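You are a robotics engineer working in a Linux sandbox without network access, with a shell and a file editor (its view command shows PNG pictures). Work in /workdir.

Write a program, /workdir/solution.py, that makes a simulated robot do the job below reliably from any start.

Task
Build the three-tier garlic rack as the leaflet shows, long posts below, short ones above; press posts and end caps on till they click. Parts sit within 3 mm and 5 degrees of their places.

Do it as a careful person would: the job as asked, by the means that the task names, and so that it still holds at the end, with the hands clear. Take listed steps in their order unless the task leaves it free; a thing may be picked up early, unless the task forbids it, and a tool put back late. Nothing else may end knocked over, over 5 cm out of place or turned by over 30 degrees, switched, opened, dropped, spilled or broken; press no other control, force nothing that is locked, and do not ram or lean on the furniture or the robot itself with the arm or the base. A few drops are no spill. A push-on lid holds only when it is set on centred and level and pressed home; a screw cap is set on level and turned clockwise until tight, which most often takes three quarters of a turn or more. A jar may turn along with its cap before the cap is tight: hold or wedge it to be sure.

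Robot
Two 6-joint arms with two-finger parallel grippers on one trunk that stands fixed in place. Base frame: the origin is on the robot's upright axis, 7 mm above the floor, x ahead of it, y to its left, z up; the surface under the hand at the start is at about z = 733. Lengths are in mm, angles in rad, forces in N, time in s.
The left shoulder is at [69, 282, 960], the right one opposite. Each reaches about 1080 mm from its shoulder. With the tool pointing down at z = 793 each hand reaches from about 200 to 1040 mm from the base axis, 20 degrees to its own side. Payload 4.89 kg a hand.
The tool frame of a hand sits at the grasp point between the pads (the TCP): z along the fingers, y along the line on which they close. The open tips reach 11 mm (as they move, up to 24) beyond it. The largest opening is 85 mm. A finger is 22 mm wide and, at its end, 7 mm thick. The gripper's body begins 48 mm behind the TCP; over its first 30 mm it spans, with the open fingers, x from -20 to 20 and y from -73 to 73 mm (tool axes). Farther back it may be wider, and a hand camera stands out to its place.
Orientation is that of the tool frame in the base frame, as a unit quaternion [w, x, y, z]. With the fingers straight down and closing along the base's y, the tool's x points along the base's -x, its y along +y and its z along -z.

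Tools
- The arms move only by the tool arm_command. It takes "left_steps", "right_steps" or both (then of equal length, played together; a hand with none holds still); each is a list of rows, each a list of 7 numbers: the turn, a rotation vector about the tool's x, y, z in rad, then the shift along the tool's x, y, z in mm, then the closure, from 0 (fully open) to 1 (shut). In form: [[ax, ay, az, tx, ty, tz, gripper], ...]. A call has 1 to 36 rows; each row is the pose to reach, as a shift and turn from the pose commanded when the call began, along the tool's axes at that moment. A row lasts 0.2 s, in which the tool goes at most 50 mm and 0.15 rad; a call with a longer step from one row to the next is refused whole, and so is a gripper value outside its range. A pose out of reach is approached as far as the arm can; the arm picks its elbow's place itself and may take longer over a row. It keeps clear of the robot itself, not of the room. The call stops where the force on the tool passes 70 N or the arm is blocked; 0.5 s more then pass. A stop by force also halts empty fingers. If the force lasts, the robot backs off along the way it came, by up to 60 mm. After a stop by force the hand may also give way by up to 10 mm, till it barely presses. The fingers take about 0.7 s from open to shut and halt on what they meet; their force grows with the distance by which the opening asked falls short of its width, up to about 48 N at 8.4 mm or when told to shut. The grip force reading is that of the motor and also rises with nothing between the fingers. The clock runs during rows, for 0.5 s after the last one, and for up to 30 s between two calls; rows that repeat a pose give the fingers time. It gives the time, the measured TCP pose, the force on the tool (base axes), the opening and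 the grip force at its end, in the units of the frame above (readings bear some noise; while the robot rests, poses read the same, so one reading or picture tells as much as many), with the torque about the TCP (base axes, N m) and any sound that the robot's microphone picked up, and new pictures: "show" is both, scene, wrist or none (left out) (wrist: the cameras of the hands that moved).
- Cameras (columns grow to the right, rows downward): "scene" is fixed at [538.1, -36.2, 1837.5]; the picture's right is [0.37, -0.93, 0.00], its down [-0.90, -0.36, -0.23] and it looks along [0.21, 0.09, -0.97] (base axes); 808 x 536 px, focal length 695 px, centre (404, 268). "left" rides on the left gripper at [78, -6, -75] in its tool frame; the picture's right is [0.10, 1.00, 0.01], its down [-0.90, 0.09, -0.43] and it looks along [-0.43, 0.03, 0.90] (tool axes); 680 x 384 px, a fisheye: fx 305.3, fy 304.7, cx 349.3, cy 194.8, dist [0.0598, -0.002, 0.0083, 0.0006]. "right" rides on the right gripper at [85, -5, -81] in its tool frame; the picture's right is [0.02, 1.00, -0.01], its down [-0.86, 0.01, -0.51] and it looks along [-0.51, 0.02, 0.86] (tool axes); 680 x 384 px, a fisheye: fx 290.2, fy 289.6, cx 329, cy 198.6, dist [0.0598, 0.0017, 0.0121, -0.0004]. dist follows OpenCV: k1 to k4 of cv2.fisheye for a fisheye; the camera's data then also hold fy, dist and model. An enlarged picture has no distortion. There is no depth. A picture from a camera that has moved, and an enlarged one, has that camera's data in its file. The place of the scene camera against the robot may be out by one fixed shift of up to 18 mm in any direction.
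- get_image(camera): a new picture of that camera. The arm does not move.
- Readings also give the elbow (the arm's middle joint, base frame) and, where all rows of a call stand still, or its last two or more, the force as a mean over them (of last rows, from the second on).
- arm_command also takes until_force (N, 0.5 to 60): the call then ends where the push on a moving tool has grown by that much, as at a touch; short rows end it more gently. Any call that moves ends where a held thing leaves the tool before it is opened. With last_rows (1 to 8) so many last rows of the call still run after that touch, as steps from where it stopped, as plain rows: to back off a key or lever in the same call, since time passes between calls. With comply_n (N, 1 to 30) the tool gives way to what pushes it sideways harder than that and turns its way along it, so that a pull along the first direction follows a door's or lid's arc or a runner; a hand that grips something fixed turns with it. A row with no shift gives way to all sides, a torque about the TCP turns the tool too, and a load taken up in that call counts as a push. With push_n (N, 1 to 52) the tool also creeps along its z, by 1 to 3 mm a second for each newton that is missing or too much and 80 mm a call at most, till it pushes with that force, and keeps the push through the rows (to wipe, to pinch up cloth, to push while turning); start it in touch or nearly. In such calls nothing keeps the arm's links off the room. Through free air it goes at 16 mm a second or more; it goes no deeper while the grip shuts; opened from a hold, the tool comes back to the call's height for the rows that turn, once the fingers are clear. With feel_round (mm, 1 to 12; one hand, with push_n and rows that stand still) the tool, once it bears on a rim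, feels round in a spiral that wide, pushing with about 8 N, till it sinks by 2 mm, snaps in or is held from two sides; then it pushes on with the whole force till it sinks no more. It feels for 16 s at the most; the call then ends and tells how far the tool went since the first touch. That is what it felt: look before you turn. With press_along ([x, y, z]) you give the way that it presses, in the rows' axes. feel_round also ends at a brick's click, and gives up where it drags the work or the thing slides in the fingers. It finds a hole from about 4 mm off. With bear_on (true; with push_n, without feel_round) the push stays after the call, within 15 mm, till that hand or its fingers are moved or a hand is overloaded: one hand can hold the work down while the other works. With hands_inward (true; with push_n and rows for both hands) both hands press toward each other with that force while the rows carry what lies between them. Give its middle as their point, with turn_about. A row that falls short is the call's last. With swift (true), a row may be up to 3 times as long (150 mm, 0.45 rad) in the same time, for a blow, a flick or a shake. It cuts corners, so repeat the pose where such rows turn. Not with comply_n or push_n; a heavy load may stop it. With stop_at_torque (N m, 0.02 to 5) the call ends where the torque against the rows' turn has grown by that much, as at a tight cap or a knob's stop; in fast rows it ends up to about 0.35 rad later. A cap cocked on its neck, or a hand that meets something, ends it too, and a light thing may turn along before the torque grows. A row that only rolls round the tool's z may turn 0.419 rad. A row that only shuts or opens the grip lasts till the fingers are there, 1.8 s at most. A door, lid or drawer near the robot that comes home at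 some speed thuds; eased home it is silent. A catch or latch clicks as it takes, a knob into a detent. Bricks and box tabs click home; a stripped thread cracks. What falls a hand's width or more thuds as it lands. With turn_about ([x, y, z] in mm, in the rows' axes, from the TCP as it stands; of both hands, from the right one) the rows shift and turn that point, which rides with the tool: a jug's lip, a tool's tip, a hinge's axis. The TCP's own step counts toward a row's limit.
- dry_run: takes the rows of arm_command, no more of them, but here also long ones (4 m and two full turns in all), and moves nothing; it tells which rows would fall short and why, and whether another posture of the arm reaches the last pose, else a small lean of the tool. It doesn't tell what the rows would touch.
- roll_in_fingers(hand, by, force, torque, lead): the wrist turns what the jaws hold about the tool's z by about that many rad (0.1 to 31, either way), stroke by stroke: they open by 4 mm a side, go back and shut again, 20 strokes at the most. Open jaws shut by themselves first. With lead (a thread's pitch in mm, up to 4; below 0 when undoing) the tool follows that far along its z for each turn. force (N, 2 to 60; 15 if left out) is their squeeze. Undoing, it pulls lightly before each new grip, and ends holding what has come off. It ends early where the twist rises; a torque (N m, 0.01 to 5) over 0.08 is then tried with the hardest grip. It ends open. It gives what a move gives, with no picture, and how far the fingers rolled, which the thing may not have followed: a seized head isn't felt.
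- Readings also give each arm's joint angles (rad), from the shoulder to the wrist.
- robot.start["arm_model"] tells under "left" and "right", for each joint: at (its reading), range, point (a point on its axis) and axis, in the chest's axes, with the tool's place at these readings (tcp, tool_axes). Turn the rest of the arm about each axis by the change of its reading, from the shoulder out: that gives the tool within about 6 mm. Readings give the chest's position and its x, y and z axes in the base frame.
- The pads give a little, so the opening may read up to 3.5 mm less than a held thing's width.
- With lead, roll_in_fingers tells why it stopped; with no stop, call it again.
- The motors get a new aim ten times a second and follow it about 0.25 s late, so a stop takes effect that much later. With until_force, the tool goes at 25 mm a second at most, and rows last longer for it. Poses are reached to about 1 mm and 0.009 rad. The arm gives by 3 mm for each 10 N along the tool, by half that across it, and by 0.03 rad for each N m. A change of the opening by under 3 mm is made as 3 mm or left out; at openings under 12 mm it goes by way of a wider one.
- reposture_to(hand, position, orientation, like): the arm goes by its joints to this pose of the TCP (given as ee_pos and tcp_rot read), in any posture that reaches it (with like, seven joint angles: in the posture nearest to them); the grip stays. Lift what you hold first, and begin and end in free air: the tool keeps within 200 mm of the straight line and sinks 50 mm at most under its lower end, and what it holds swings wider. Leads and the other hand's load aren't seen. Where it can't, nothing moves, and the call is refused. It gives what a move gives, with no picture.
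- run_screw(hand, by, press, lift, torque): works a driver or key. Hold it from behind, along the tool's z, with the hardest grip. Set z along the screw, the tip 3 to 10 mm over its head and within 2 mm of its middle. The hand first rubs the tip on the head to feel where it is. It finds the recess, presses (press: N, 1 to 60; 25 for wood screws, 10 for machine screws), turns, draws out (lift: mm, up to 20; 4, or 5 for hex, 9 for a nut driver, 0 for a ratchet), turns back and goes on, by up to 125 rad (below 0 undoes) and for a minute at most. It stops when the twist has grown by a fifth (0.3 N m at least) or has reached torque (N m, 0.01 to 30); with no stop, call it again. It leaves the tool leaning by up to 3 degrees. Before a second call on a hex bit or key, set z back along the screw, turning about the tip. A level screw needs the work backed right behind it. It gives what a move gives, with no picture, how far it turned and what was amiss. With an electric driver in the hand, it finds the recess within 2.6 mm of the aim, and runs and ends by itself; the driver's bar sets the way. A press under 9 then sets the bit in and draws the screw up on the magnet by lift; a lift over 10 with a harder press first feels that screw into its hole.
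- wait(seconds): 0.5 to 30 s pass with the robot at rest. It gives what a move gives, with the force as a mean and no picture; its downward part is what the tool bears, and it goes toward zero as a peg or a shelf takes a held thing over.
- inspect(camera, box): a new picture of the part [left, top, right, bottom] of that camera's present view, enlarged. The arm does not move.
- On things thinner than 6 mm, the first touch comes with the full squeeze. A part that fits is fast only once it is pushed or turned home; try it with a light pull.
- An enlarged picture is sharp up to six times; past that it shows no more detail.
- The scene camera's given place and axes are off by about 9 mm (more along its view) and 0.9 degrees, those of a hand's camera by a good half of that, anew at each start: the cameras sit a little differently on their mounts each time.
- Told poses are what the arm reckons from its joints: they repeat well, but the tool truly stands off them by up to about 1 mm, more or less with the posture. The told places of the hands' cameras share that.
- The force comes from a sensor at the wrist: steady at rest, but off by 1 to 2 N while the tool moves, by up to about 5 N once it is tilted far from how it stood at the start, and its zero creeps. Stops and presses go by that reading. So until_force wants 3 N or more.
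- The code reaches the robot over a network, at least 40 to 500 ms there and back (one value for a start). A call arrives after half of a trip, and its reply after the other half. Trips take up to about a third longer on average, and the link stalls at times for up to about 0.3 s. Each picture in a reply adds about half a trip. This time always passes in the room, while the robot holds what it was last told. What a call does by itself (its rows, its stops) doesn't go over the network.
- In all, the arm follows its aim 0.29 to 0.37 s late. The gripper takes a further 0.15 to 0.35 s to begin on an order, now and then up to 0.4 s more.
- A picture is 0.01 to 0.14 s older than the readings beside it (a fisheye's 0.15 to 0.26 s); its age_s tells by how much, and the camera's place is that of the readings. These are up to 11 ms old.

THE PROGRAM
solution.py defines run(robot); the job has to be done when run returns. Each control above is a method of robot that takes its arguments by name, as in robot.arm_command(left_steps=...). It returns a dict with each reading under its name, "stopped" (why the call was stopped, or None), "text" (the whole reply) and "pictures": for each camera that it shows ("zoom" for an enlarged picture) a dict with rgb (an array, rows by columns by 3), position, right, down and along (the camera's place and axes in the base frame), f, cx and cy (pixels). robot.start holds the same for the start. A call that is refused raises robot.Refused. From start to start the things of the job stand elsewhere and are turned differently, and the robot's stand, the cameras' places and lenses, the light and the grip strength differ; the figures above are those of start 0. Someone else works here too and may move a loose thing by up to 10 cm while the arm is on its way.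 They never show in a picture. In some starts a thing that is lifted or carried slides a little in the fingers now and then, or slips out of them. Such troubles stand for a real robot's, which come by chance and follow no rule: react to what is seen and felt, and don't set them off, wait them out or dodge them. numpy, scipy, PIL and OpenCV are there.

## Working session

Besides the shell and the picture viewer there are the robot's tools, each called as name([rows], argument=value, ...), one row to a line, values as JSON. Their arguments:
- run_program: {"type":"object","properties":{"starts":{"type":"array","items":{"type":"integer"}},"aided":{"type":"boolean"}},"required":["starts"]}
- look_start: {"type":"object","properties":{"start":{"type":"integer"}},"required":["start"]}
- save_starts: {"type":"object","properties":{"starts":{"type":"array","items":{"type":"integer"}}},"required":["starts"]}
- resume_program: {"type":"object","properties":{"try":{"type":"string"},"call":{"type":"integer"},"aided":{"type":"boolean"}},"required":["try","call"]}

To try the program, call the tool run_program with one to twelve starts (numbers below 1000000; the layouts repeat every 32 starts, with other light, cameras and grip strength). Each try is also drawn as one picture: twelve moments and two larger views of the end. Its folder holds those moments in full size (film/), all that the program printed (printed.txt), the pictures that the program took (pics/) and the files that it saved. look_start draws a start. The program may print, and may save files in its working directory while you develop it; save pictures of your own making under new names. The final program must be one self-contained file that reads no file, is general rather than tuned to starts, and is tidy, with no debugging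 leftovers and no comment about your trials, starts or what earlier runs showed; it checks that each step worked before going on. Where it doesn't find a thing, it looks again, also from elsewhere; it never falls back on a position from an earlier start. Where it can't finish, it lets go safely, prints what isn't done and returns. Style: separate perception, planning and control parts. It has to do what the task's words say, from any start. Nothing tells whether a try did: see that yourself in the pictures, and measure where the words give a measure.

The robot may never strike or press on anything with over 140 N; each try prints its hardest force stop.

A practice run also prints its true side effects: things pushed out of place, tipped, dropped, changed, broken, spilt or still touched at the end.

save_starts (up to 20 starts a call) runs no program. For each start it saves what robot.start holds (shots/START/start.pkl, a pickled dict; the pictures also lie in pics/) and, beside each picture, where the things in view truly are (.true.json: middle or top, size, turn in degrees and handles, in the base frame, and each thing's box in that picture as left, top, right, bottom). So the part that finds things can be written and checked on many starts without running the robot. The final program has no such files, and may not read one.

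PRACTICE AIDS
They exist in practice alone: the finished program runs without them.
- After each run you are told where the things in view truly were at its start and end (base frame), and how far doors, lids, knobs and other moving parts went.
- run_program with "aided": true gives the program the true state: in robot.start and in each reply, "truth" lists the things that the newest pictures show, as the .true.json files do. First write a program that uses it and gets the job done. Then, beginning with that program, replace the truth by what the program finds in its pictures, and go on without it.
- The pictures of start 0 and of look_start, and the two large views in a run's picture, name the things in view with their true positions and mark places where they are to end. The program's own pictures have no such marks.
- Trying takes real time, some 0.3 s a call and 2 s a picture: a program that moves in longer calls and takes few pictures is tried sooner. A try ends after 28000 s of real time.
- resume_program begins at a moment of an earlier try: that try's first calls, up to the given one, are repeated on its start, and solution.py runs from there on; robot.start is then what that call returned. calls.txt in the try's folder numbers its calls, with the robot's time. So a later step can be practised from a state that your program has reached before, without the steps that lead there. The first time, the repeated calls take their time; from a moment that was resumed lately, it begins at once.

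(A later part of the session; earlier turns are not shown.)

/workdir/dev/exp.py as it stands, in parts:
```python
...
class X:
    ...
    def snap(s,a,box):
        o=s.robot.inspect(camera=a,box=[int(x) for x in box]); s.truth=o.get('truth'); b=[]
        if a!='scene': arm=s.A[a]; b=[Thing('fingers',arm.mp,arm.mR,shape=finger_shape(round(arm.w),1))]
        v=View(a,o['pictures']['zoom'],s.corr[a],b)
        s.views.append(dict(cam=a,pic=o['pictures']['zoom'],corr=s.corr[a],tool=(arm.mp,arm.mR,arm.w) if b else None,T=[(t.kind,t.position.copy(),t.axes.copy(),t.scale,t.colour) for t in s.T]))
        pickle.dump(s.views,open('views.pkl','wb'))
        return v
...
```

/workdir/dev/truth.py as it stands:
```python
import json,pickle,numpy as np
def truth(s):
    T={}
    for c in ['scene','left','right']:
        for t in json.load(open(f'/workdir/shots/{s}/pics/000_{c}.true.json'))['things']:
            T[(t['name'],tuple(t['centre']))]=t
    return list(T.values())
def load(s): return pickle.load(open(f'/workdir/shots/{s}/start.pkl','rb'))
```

```bash
cd /workdir && cut -c1-330 runs/007_start0/log.txt | grep -v -E '^(left|right|chest)[_ ]'
```

```text
{'scene': array([0., 0., 0., 0., 0., 0.]), 'left': array([-2.2932331 , -5.28773668, -2.08297615, -0.00570315, -0.00147448, -0.0124038 ]), 'right': array([ 0.65908188,  0.25885724,  1.7779254 ,  0.00404753, -0.00399503, -0.00406608])} 0.9342507846869953 [832.85810781 -46.53775026 734.73679749]
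[array([913.41485336,   3.6782948 , 773.88190536]), array([760.62010351,  15.04724111, 773.88190544]), array([752.3013623 , -96.75379537, 773.88190538]), array([ 905.09611216, -108.12274168,  773.8819053 ])]
===== left -30 30 (0, 0) until
l t 60.3 at [835.4 114.7 802.8] err [ 0.2 -0.2  0. ] [-0.     0.002 -0.002] F [-0.3  0.5 -0.1] T [-0.08, -0.06, 0.01] w 18.4 48.2 None 
l t 61.9 at [835.5 115.7 932.6] err [ 0.3  0.8 -0.2] [-0.     0.002 -0.002] F [-0.4  0.4 -0.6] T [-0.05, -0.1, 0.0] w 18.4 48.0 None 
l t 66.9 at [913.4   3.4 863.3] err [-0.1 -0.  -0.6] [-0. -0.  0.] F [-0.4  0.7  0. ] T [-0.09, -0.04, -0.01] w 18.4 47.8 None 
inhand [ 3.56466415 -0.56410036 -2.15216641] [-0.00196629 -0.00807874 -0.00112241] 0.5946077686231372
peg [ 1.86262805 -0.68454644  2.65379287] 0.9563436185727354
l t 69.0 at [914.4   3.9 851.2] err [-0.1  0.3  0.3] [-0.  0.  0.] F [-0.8  0.5  0.5] T [-0.06, -0.07, 0.0] w 18.4 47.7 None 
l t 70.7 at [914.6   3.6 843.9] err [ 0.1 -0.  17. ] [-0.  0.  0.] F [-0.3  0.7  1.3] T [-0.11, -0.06, 0.0] w 18.4 47.7 stopped in row 5 (left hand): the force on the tool changed by as much as was asked; the commanded pose now lies on the row's line, as far along as the tool got {'stopped in row 5 (left hand)': "the force on th
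time_s: 70.7
stopped in row 5 (left hand): the force on the tool changed by as much as was asked; the commanded pose now lies on the row's line, as far along as the tool got
depth [ 0.08731755 -0.02152088  6.96953292]
l t 72.0 at [914.6   3.7 843.9] err [0.  0.1 0. ] [-0.  0.  0.] F [-0.2  0.7  0.5] T [-0.1, -0.05, 0.0] w 18.4 47.6 None 
l t 74.3 at [914.9   3.9 842.7] err [ 0.4  0.3 45.8] [-0.002 -0.002 -0.001] F [-1.4  0.4  1.9] T [-0.11, 0.06, -0.01] w 18.4 48.0 stopped in row 8 (left hand): the force on the tool changed by as much as was asked; the commanded pose now lies on the row's line, as far along as the tool got {'heard': 'snap', 'stopped in row 8 (le
time_s: 74.3
heard: snap
stopped in row 8 (left hand): the force on the tool changed by as much as was asked; the commanded pose now lies on the row's line, as far along as the tool got
depth [0.38731755 0.27847912 5.76953292]
l t 76.0 at [914.8   4.  842.7] err [ 0.3  0.4 45.8] [-0.002 -0.002  0.001] F [-0.3  0.6  2.6] T [-0.06, -0.05, 0.01] w 18.4 48.2 None 
l t 77.9 at [914.7   4.1 841.9] err [-0.1  0.1 -0.8] [ 0. -0. -0.] F [-0.4  0.7 -0.5] T [-0.1, -0.08, -0.01] w 38.9 0.0 None 
l t 79.4 at [914.8   3.  895.9] err [ 0.3 -0.6 -1. ] [-0.002 -0.    -0.001] F [-0.6  0.9 -0.6] T [-0.12, -0.13, -0.03] w 38.9 0.1 None 
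TRUTH [('long post', [915.0, 4.0, 818.0], -36.0, 0, [773.0, 864.0])]
TRUTH [('green basket', [833.0, -47.0, 758.0], -4.0, 0, [733.0, 782.0])]
[916.31677528   4.50128726 772.50999564]
===== right 30 25 (0, 0) push
r t 96.2 at [ 821.4 -233.6  802.6] err [ 0.1 -0.3 -0.2] [-0.003  0.003  0.   ] F [-0.3  1.1 -0.4] T [-0.14, -0.09, -0.12] w 18.7 47.8 None 
r t 97.8 at [ 821.6 -233.9  932.8] err [ 0.3 -0.6  0. ] [-0.003  0.003  0.   ] F [-0.1  0.9 -1.1] T [-0.11, -0.08, -0.14] w 18.7 47.6 None 
r t 104.9 at [ 905.8 -107.7  863.7] err [ 0.8  1.  -0. ] [-0. -0.  0.] F [-0.1  1.5 -0.9] T [-0.18, -0.08, -0.16] w 18.7 47.4 None 
inhand [-0.28959823 -0.42717836  1.62383734] [ 0.00725044 -0.00634006 -0.00332557] 0.2779783393501805
peg [-0.72563423 -0.78603848 -0.48638471] 0.9930226663399858
r t 107.0 at [ 907.4 -108.1  856.9] err [-0.2  0.1  0.5] [ 0.  0. -0.] F [-0.5  1.1 -0.9] T [-0.13, -0.13, -0.13] w 18.7 47.7 None 
r t 108.9 at [ 907.7 -108.3  843.9] err [ 0.1 -0.1 11.5] [ 0.002 -0.001  0.   ] F [-0.1  1.3  0.9] T [-0.13, -0.12, -0.15] w 18.7 48.1 stopped in row 6 (right hand): the force on the tool changed by as much as was asked; the commanded pose now lies on the row's line, as far along as the tool got {'stopped in row 6 (right hand)':
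depth [ 0.13818394 -0.12349328  1.52902753]
r t 111.4 at [ 907.9 -108.3  842.6] err [ 0.3 -0.1 10.2] [ 0.008 -0.004 -0.001] F [-3.8  0.  25.5] T [-0.09, 0.31, -0.17] w 18.7 48.1 None {'heard': 'snap'}
time_s: 111.4
heard: snap
depth [ 0.33818394 -0.12349328  0.22902753]
r t 113.9 at [ 908.  -108.3  842.5] err [ 0.4 -0.1 10.1] [ 0.007 -0.011 -0.001] F [-7.2 -0.4 40.9] T [-0.15, 0.42, -0.21] w 18.7 48.0 None 
time_s: 113.9
depth [ 0.43818394 -0.12349328  0.12902753]
r t 115.3 at [ 908.1 -108.3  842.5] err [ 0.5 -0.1 10.1] [ 0.007 -0.011 -0.001] F [-7.2 -0.3 41. ] T [-0.16, 0.37, -0.23] w 18.7 48.1 None 
r t 118.0 at [ 908.4 -108.1  842.7] err [0.3 0.2 0.2] [ 0.002 -0.001  0.002] F [ 0.1  1.4 -0.7] T [-0.18, -0.04, -0.15] w 38.0 0.0 None 
r t 119.5 at [ 907.6 -107.9  877.3] err [  0.    0.3 -25.1] [-0.002  0.006 -0.   ] F [-0.3  0.9 -1.3] T [-0.1, -0.14, -0.14] w 38.0 0.1 None 
TRUTH [('long post', [907.0, -110.0, 818.0], -13.0, 0, [773.0, 864.0])]
TRUTH [('green basket', [833.0, -47.0, 758.0], -4.0, 0, [733.0, 782.0])]
[ 908.48571063 -107.72905546  773.15470409]
===== left -30 0 (0, 0) rows
l t 135.5 at [731.   36.3 802.6] err [ 0.  -0.3 -0.2] [-0.002  0.007  0.002] F [-0.4  0.1  2.5] T [0.07, -0.05, 0.0] w 18.7 47.7 None 
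l t 137.2 at [731.1  36.1 932.2] err [ 0.1 -0.5 -0.6] [-0.002  0.007  0.002] F [-0.7 -0.3 -0.3] T [0.05, -0.11, -0.01] w 18.7 48.2 None 
l t 141.6 at [760.7  14.7 863.2] err [ 0.5  0.1 -0.5] [-0.001 -0.002  0.   ] F [0.  0.  0.2] T [0.0, -0.01, 0.01] w 18.7 47.6 None 
inhand [ 1.10746257 -0.48627091  2.83048628] [ 0.00019638  0.00123222 -0.00000713] 0.7965464803265101
peg [ 3.13259772 -2.05767545  1.69997804] 0.9890948745910578
l t 143.7 at [760.7  14.5 856.9] err [-0.5 -0.1  0.1] [ 0. -0. -0.] F [0.4 0.  0. ] T [0.01, 0.05, 0.01] w 18.7 47.9 None 
l t 145.6 at [761.5  14.8 844. ] err [0.3 0.2 3.2] [ 0.001  0.002 -0.   ] F [-1.2 -0.1  5.6] T [0.09, 0.01, 0.0] w 18.7 48.1 None 
depth [0.2802671  0.17876583 1.23052325]
l t 148.0 at [761.9  14.4 842.7] err [ 0.7 -0.2 21.9] [ 0.001 -0.002 -0.   ] F [-5.1  2.9 40.3] T [0.18, 0.48, 0.01] w 18.7 48.2 None {'heard': 'snap'}
depth [ 0.6802671  -0.22123417 -0.06947675]
l t 149.1 at [761.1  14.9 842.9] err [-0.1  0.3  0.1] [ 0.002 -0.001 -0.   ] F [ 1.  -0.2  0.9] T [0.01, -0.01, 0.01] w 18.7 47.6 None 
l t 151.0 at [761.   14.9 842.9] err [-0.1  0.   0. ] [ 0. -0.  0.] F [ 0.1 -0.1 -0.2] T [0.01, 0.0, 0.0] w 38.0 0.1 None 
l t 152.4 at [761.1  14.9 902.9] err [-0.1  0.3  0.1] [ 0. -0.  0.] F [-0.3 -0.2 -0.3] T [0.04, -0.06, -0.02] w 38.0 0.0 None 
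TRUTH [('long post', [759.0, 16.0, 818.0], 15.0, 0, [773.0, 864.0])]
TRUTH [('green basket', [833.0, -47.0, 758.0], -4.0, 0, [733.0, 782.0])]
[760.10234531  15.02767076 772.08126284]
===== right 30 0 (3, 1) feel
r t 166.2 at [ 727.  -171.6  803.1] err [ 0.7 -0.4  0.3] [-0.006 -0.002 -0.002] F [-0.5  0.   0.4] T [0.01, -0.08, 0.01] w 18.4 48.0 None 
r t 167.8 at [ 727.  -171.5  933.5] err [ 0.7 -0.3  0.7] [-0.006 -0.002 -0.002] F [-0.2  0.2  0. ] T [-0.04, -0.03, -0.04] w 18.4 47.6 None 
r t 174.6 at [752.4 -97.1 864.5] err [-0.7  0.4  0.3] [0. 0. 0.] F [-0.2 -0.2  0.2] T [0.0, -0.02, -0.01] w 18.4 47.6 None 
inhand [ 1.79263744 -0.30795987  3.12880911] [ 0.00252329  0.00477832 -0.00001739] 0.8390883364535253
peg [ 0.27200432  0.27579279 -0.38279643] 0.9884393063583815
r t 176.7 at [757.1 -95.2 857.4] err [ 0.3  0.2 -0.4] [-0.  0.  0.] F [-0.2 -0.6  0.2] T [0.08, -0.03, -0.02] w 18.4 48.0 None 
r t 178.1 at [757. -95. 853.] err [ 0.2  0.4 19.2] [-0.  0.  0.] F [-0.5  0.5  1.4] T [-0.06, -0.05, 0.01] w 18.4 47.6 stopped in row 4 (right hand): the force on the tool changed by as much as was asked; the commanded pose now lies on the row's line, as far along as the tool got {'stopped in row 4 (right hand)': "the force on t
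depth [0.18310111 0.39183233 9.22675707]
r t 182.8 at [755.3 -94.8 843.5] err [-1.5  0.6  9.7] [-0.003  0.005 -0.   ] F [-1.3  0.1  2.9] T [0.02, -0.15, 0.0] w 18.4 47.7 stopped in row 3 (right hand): it sank and bears again, or is held from two sides; the commanded pose is now the measured one {'the right tool went since the first touch': [-1.8, 0.1, -9.5], 'heard': '
time_s: 182.8
the right tool went since the first touch: [-1.8, 0.1, -9.5]
heard: snap
stopped in row 3 (right hand): it sank and bears again, or is held from two sides; the commanded pose is now the measured one
depth [-1.51689889  0.59183233 -0.27324293]
r t 184.2 at [755.3 -94.8 843.5] err [-1.5  0.6  9.7] [-0.003  0.005 -0.   ] F [-0.6  0.   3.2] T [0.02, -0.14, 0.0] w 18.4 47.6 None 
r t 186.1 at [755.3 -95.  842.3] err [ 0.  -0.2 -1.2] [-0.  0.  0.] F [-0.3  0.3  0.9] T [-0.06, -0.02, -0.01] w 38.9 0.0 None 
r t 187.6 at [757.4 -95.4 903.3] err [ 0.6 -0.  -0.5] [-0. -0. -0.] F [-0.1  0.4  0.1] T [-0.07, 0.0, -0.03] w 38.9 0.1 None 
TRUTH [('long post', [753.0, -97.0, 818.0], 27.0, 0, [773.0, 864.0])]
TRUTH [('green basket', [835.0, -46.0, 758.0], -4.0, 0, [733.0, 782.0])]
[751.8848402  -96.70455931 772.27737607]
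=== basket [ -0.        -60.         35.3224215] [[-0.79863551 -0.60181502 -0.        ]
 [-0.60181502  0.79863551 -0.        ]
 [ 0.         -0.         -1.        ]]
l t 200.5 at [702.  368.9 768.1] err [0.7 0.1 0.4] [ 0.002  0.001 -0.   ] F [0.3 1.1 0.7] T [-0.36, 0.09, 0.01] w 3.6 44.6 None 
l t 202.1 at [701.4 369.  898.7] err [0.1 0.2 1. ] [ 0.001  0.003 -0.   ] F [-0.3 -0.4 -2.1] T [0.14, 0.01, -0.02] w 3.6 44.6 None 
inhand [-0.78807916 -0.42376852  4.01801862] [-0.00019241 -0.00417907  0.00177063] 1.0
TRUTH [('yellow basket', [735.0, 323.0, 888.0], -143.0, 0, [863.0, 913.0])]
[735.17900005 324.17037799 885.47968672]
844.689869667948 2.758521485383179
796.7822619208309 -0.264090399779683
l t 203.8 at [701.3 369.1 940.1] err [0.  0.3 0.8] [-0.001  0.002 -0.003] F [-0.2 -0.6 -2.3] T [0.18, 0.03, 0.0] w 3.6 43.9 None 
l t 207.1 at [836.3   9.5 939.7] err [ 0.1 -0.3  0.4] [ 0.002 -0.003  0.001] F [-0.1  0.1 -1.8] T [0.11, -0.05, 0.01] w 3.6 44.1 None 
inhand [-0.1095682  -0.01837931  0.21490782] [-0.00472153  0.00136834 -0.00146614] 1.0
l t 208.7 at [836.2  10.  903.7] err [0.  0.2 0.4] [ 0. -0. -0.] F [-0.2 -0.6 -1.6] T [0.21, -0.04, 0.01] w 3.6 44.1 None 
8.0 [0.3 0.3 8.4] l t 210.0 at [836.5  10.1 897.7] err [0.3 0.3 0.4] [0.    0.002 0.002] F [ 0.4 -0.3 -0.9] T [0.17, -0.02, 0.04] w 3.6 44.1 None 
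6.0 [0.5 0.4 6.4] l t 211.3 at [836.7  10.2 895.7] err [0.5 0.4 0.4] [-0.    -0.     0.002] F [ 0.4 -0.2 -1. ] T [0.16, -0.04, 0.01] w 3.6 44.2 None 
4.0 [0.5 0.7 3.6] l t 212.5 at [836.7  10.5 892.9] err [ 0.5  0.7 -0.4] [ 0. -0. -0.] F [-0.6  0.2 -1.3] T [0.09, -0.12, 0.0] w 3.6 43.8 None 
2.0 [0.3 0.8 1.9] l t 213.8 at [836.5  10.6 891.2] err [ 0.3  0.8 -0.1] [ 0. -0. -0.] F [ 0.  -0.2 -1.7] T [0.13, -0.04, 0.01] w 3.6 44.3 None 
0.0 [0.3 0.6 0.6] l t 215.0 at [836.5  10.4 889.9] err [0.3 0.6 0.6] [-0.004  0.002  0.   ] F [-0.4 -0.4 -0.6] T [-0.05, 0.05, 0.02] w 3.6 44.2 None 
-2.0 [0.4 0.5 0.3] l t 216.3 at [836.6  10.3 889.6] err [0.4 0.5 2.3] [-0.006 -0.002  0.002] F [ 1.  -0.5  0.7] T [0.06, -0.1, 0.01] w 3.6 44.9 None 
-4.0 [1.  0.3 0.3] l t 217.6 at [837.2  10.1 889.6] err [1.  0.3 4.3] [-0.006 -0.008  0.002] F [0.2 0.9 6.2] T [-0.27, -0.19, 0.03] w 3.6 44.4 None 
-6.0 [ 1.5 -0.1  0.5] l t 218.8 at [837.7   9.7 889.8] err [ 1.5 -0.1  6.5] [-0.005 -0.016  0.002] F [-0.6  0.   6.5] T [-0.03, -0.89, 0.07] w 3.6 43.9 None 
-8.0 [ 2.  -0.1  0.1] l t 220.1 at [838.2   9.7 889.4] err [ 2.  -0.1  8.1] [-0.007 -0.024  0.002] F [0.5 0.4 9.6] T [-0.22, -1.1, 0.03] w 3.6 44.2 None 
-10.0 [ 2.2 -0.2 -0.1] l t 221.4 at [838.4   9.6 889.2] err [ 2.2 -0.2  9.9] [-0.007 -0.026  0.002] F [-0.4  0.5 16. ] T [0.0, -0.7, 0.03] w 3.6 44.3 None 
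-12.0 [ 2.2 -0.1 -0.1] l t 222.6 at [838.4   9.7 889.2] err [ 2.2 -0.1 11.9] [-0.007 -0.026  0.002] F [ 1.4 -1.7 19.3] T [0.01, -0.62, 0.03] w 3.6 44.3 None 
-14.0 [ 2.2 -0.2 -0.1] l t 223.9 at [838.4   9.6 889.2] err [ 2.2 -0.2 13.9] [-0.007 -0.026  0.002] F [-1.3  1.1 22.6] T [0.01, -0.55, 0.03] w 3.6 43.9 None 
-16.0 [ 2.2 -0.1 -0.1] l t 225.2 at [838.4   9.7 889.2] err [ 2.2 -0.1 15.9] [-0.007 -0.026  0.002] F [ 0.7 -1.2 25.9] T [0.03, -0.45, 0.04] w 3.6 44.6 None 
-18.0 [ 2.2 -0.2 -0.1] l t 226.5 at [838.4   9.6 889.2] err [ 2.2 -0.2 17.9] [-0.007 -0.026  0.002] F [-1.8  1.3 29.5] T [0.05, -0.41, 0.02] w 3.6 44.1 None 
-20.0 [ 2.2 -0.1 -0.1] l t 227.7 at [838.4   9.7 889.2] err [ 2.2 -0.1 19.9] [-0.007 -0.026  0.002] F [-0.3 -1.2 32.6] T [0.11, -0.39, 0.04] w 3.6 44.2 None 
l t 228.8 at [837.2   9.9 890.7] err [1.  0.1 1.4] [-0.006 -0.01   0.002] F [0.7 0.  1.6] T [-0.01, -0.35, 0.06] w 3.6 44.5 None 
TRUTH [('yellow basket', [833.0, -47.0, 880.0], 176.0, 1, [854.0, 907.0])]
l t 230.9 at [836.4  10.  889.5] err [0.2 0.2 0.2] [0.    0.004 0.004] F [-0.2 -0.6  0.1] T [0.07, -0.05, 0.01] w 26.8 0.2 None 
l t 232.4 at [836.3  10.6 949.7] err [0.1 0.8 0.4] [0.    0.002 0.004] F [-0.1 -0.2 -0.2] T [0.04, -0.04, -0.01] w 26.8 0.1 None 
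TRUTH [('yellow basket', [832.0, -47.0, 879.0], 176.0, 0, [854.0, 904.0])]
TRUTH [('green basket', [833.0, -47.0, 758.0], -4.0, 0, [733.0, 782.0])]
[832.37747412 -46.15284753 851.80315786]
=== cap
l t 246.7 at [686.5 118.6 761.1] err [0.1 0.1 0.2] [0.001 0.002 0.002] F [-0.1 -0.5  0.5] T [0.06, -0.02, 0.01] w 0.0 38.7 None 
l t 248.4 at [686.7 118.9 891.5] err [0.3 0.4 0.6] [0.001 0.002 0.002] F [ 0.  -0.6 -0.2] T [0.08, -0.01, 0.0] w 0.0 39.2 None 
l t 249.6 at [686.6 118.9 962.1] err [ 0.2  0.4 -0.1] [0.    0.    0.002] F [ 0.3 -0.2 -0.4] T [0.01, 0.04, 0.0] w 0.0 38.6 None 
l t 251.1 at [759.5  15.3 962.4] err [-0.4  0.1  0.2] [ 0.003  0.003 -0.007] F [-0.8  0.   0. ] T [-0.02, -0.13, 0.0] w 0.0 38.2 None 
l t 252.8 at [760.6  15.6 942.6] err [0.7 0.4 0.4] [-0.002 -0.001  0.008] F [-0.9 -0.3  0.3] T [0.04, -0.14, 0.03] w 0.0 37.9 None 
inhand [0. 0. 0.] [0. 0. 0.] 0.0
peg [ 0.6127009  -1.04108775 -1.60521227] 0.9676511954992966
l t 254.9 at [758.6  14.5 932.7] err [-0.3 -0.1 -0.1] [-0. -0.  0.] F [-0.5 -0.5  0.7] T [0.07, -0.08, 0.02] w 0.0 38.7 None 
8.0 [0.  0.1 8.8] l t 256.2 at [758.9  14.7 927.6] err [0.  0.1 0.8] [-0.001 -0.002  0.   ] F [ 0.2 -0.3  3.2] T [0.03, -0.02, 0.02] w 0.0 38.2 None 
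6.0 [0.  0.1 8.8] l t 257.5 at [758.9  14.7 927.6] err [0.  0.1 2.8] [-0.001 -0.002  0.   ] F [-0.7  0.1  6.5] T [0.05, 0.01, 0.02] w 0.0 37.6 None 
4.0 [0.  0.1 8.7] l t 258.8 at [758.9  14.7 927.5] err [0.  0.1 4.7] [-0.001 -0.004  0.   ] F [-1.7  0.1 10.5] T [0.12, 0.0, 0.01] w 0.0 37.7 None 
2.0 [ 0.  -0.   8.7] l t 260.0 at [758.9  14.6 927.5] err [ 0.  -0.   6.7] [-0.001 -0.004  0.   ] F [-2.1  0.9 13.9] T [0.08, 0.06, 0.01] w 0.0 37.4 None 
0.0 [ 0.  -0.   8.7] l t 261.3 at [758.9  14.6 927.5] err [ 0.  -0.   8.7] [-0.003 -0.005  0.   ] F [-2.9  1.  17.3] T [0.13, 0.09, 0.01] w 0.0 37.5 None 
-2.0 [ 0.1 -0.   8.7] l t 262.6 at [759.   14.6 927.5] err [ 0.1 -0.  10.7] [-0.003 -0.005  0.   ] F [-3.4  1.6 21.2] T [0.1, 0.14, 0.01] w 0.0 38.6 None 
-4.0 [ 0.1 -0.   8.7] l t 263.8 at [759.   14.6 927.5] err [ 0.1 -0.  12.7] [-0.004 -0.007  0.   ] F [-4.7  1.8 24.5] T [0.11, 0.09, 0.02] w 0.0 38.1 None 
-6.0 [ 0.1 -0.   8.7] l t 265.1 at [759.   14.6 927.5] err [ 0.1 -0.  14.7] [-0.004 -0.007  0.   ] F [-5.2  2.3 28.3] T [0.11, 0.13, 0.01] w 0.0 37.7 None 
-8.0 [ 0.1 -0.   8.7] l t 266.4 at [759.   14.6 927.5] err [ 0.1 -0.  16.7] [-0.003 -0.01   0.   ] F [-5.4  2.6 32. ] T [0.13, 0.2, 0.02] w 0.0 38.2 None 
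-10.0 [ 0.1 -0.   8.7] l t 267.7 at [759.   14.6 927.5] err [ 0.1 -0.  18.7] [-0.003 -0.01   0.   ] F [-6.4  3.1 35.3] T [0.11, 0.15, 0.02] w 0.0 38.2 None 
-12.0 [ 0.1 -0.1  8.7] l t 268.9 at [759.   14.5 927.5] err [ 0.1 -0.1 20.7] [-0.003 -0.01   0.   ] F [-6.8  3.1 39.2] T [0.15, 0.19, 0.02] w 0.0 37.8 None 
-14.0 [ 0.2 -0.1  8.7] l t 270.2 at [759.1  14.5 927.5] err [ 0.2 -0.1 22.7] [-0.003 -0.01   0.   ] F [-7.1  3.7 42.9] T [0.13, 0.26, 0.01] w 0.0 37.7 None 
l t 271.3 at [759.4  14.4 927.5] err [ 0.5 -0.2  8.7] [-0.003 -0.005  0.   ] F [-2.3  1.  17.4] T [0.05, 0.04, 0.01] w 0.0 37.8 None 
l t 274.2 at [759.4  14.4 927.6] err [ 0.5 -0.2  8.8] [-0.003 -0.005  0.   ] F [-0.3 -0.5  0.2] T [0.08, -0.03, 0.02] w 38.0 0.0 None 
l t 275.7 at [758.8  14.2 978.9] err [-0.1 -0.4  0.1] [-0.003 -0.005  0.   ] F [-0.4 -0.1 -0.4] T [0.02, -0.06, 0.01] w 38.0 0.0 None 
TRUTH []
r t 283.8 at [ 828.1 -102.7  965.8] err [ 0.  -0.5 -0.5] [-0.004  0.     0.   ] F [-0.7  0.   1.1] T [-0.01, -0.13, -0.01] w 26.8 0.2 None 
r t 285.3 at [ 828.5 -102.9  886.9] err [ 0.4 -0.7  0.6] [ 0.002 -0.002  0.   ] F [0.  0.6 1.2] T [-0.11, 0.01, -0.01] w 26.8 0.0 None 
r t 287.4 at [ 828.6 -103.   886.8] err [ 0.5 -0.8  0.5] [ 0.002 -0.002  0.002] F [-0.3 -0.6  5.2] T [0.06, 0.59, 0.1] w 3.6 44.0 None 
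r t 290.5 at [ 888.9 -162.6  886.6] err [ 0.8 -0.4  0.3] [ 0.004 -0.002  0.   ] F [-1.3  0.   2.7] T [-0.1, -0.34, -0.03] w 3.6 43.8 None 
r t 292.4 at [ 888.8 -162.6  886.6] err [ 0.7 -0.4  0.3] [ 0.004 -0.002  0.   ] F [-0.3  0.2  0.9] T [-0.03, -0.03, -0.03] w 26.8 0.0 None 
r t 293.6 at [ 888.  -162.8  966.4] err [-0.1 -0.6  0.1] [ 0.004 -0.004  0.   ] F [-0.1  0.5  0.1] T [-0.08, -0.01, -0.04] w 26.8 0.1 None 
```

View /workdir/runs/007_start0/film.png

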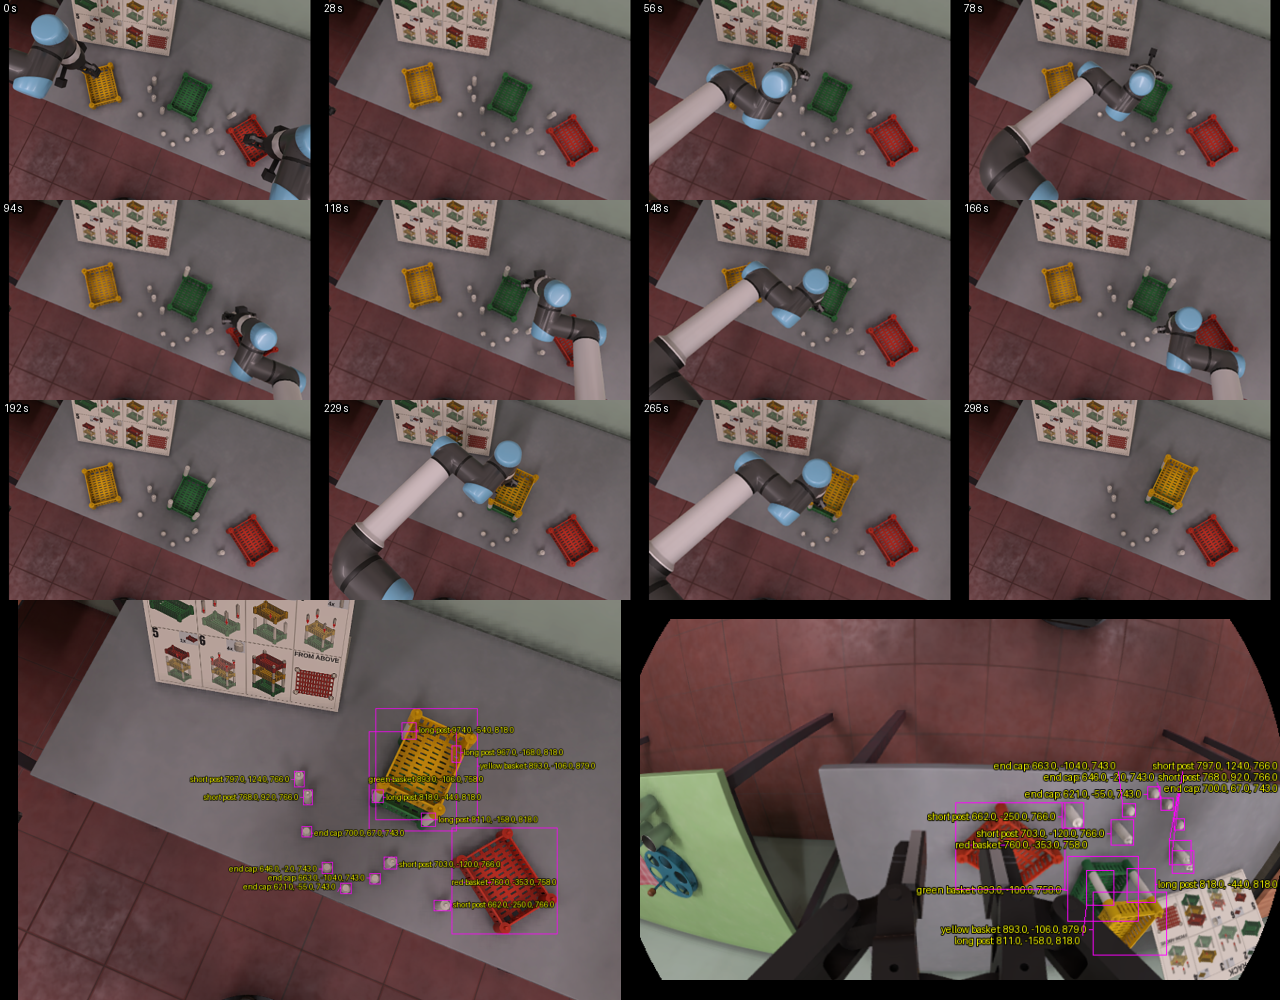

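```bash
cd /workdir
cat > dev/lay.py <<'EOF'
from truth import *
import cv2
W,H=330,200; im=np.full((H*8,W*4,3),255,np.uint8)
for s in range(32):
    ox,oy=(s%4)*W,(s//4)*H; k=.27
    P=lambda p:(int(ox+W/2-p[1]*k),int(oy+H-(p[0]-500)*k))
    sub=im[oy:oy+H,ox:ox+W]
    for sg in (1,-1):
        for r in (880,1000): cv2.circle(sub,(int(W/2-sg*420*k),int(H-(60-500)*k)),int(r*k),(200,200,200),1,cv2.LINE_AA)
    cv2.rectangle(im,(ox,oy),(ox+W,oy+H),(0,0,0)); cv2.putText(im,str(s),(ox+W-30,oy+15),0,.5,(0,0,0))
    for t in truth(s):
        n=t['name']; c=np.array(t['centre'][:2])
        if 'basket' in n or n=='leaflet' or t['tilt']>30:
            a=np.radians(t['yaw']); R=np.array([[np.cos(a),-np.sin(a)],[np.sin(a),np.cos(a)]])
            pts=[P(c+R@(np.array(q)*t['size'][:2]/2)) for q in ((1,1),(-1,1),(-1,-1),(1,-1))]
            col={'g':(0,160,0),'y':(0,200,230),'r':(0,0,220),'l':(120,120,120),'s':(255,0,255)}[n[0]]
            cv2.polylines(im,[np.int32(pts)],True,col,2 if n[0]=='s' else 1,cv2.LINE_AA)
        else: cv2.circle(im,P(c),3,{'l':(0,0,0),'s':(255,0,0),'e':(0,140,255)}[n[0]],-1,cv2.LINE_AA)
cv2.imwrite('lay.png',im)
EOF
cd dev && python lay.py
```

```text
(no output)
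```

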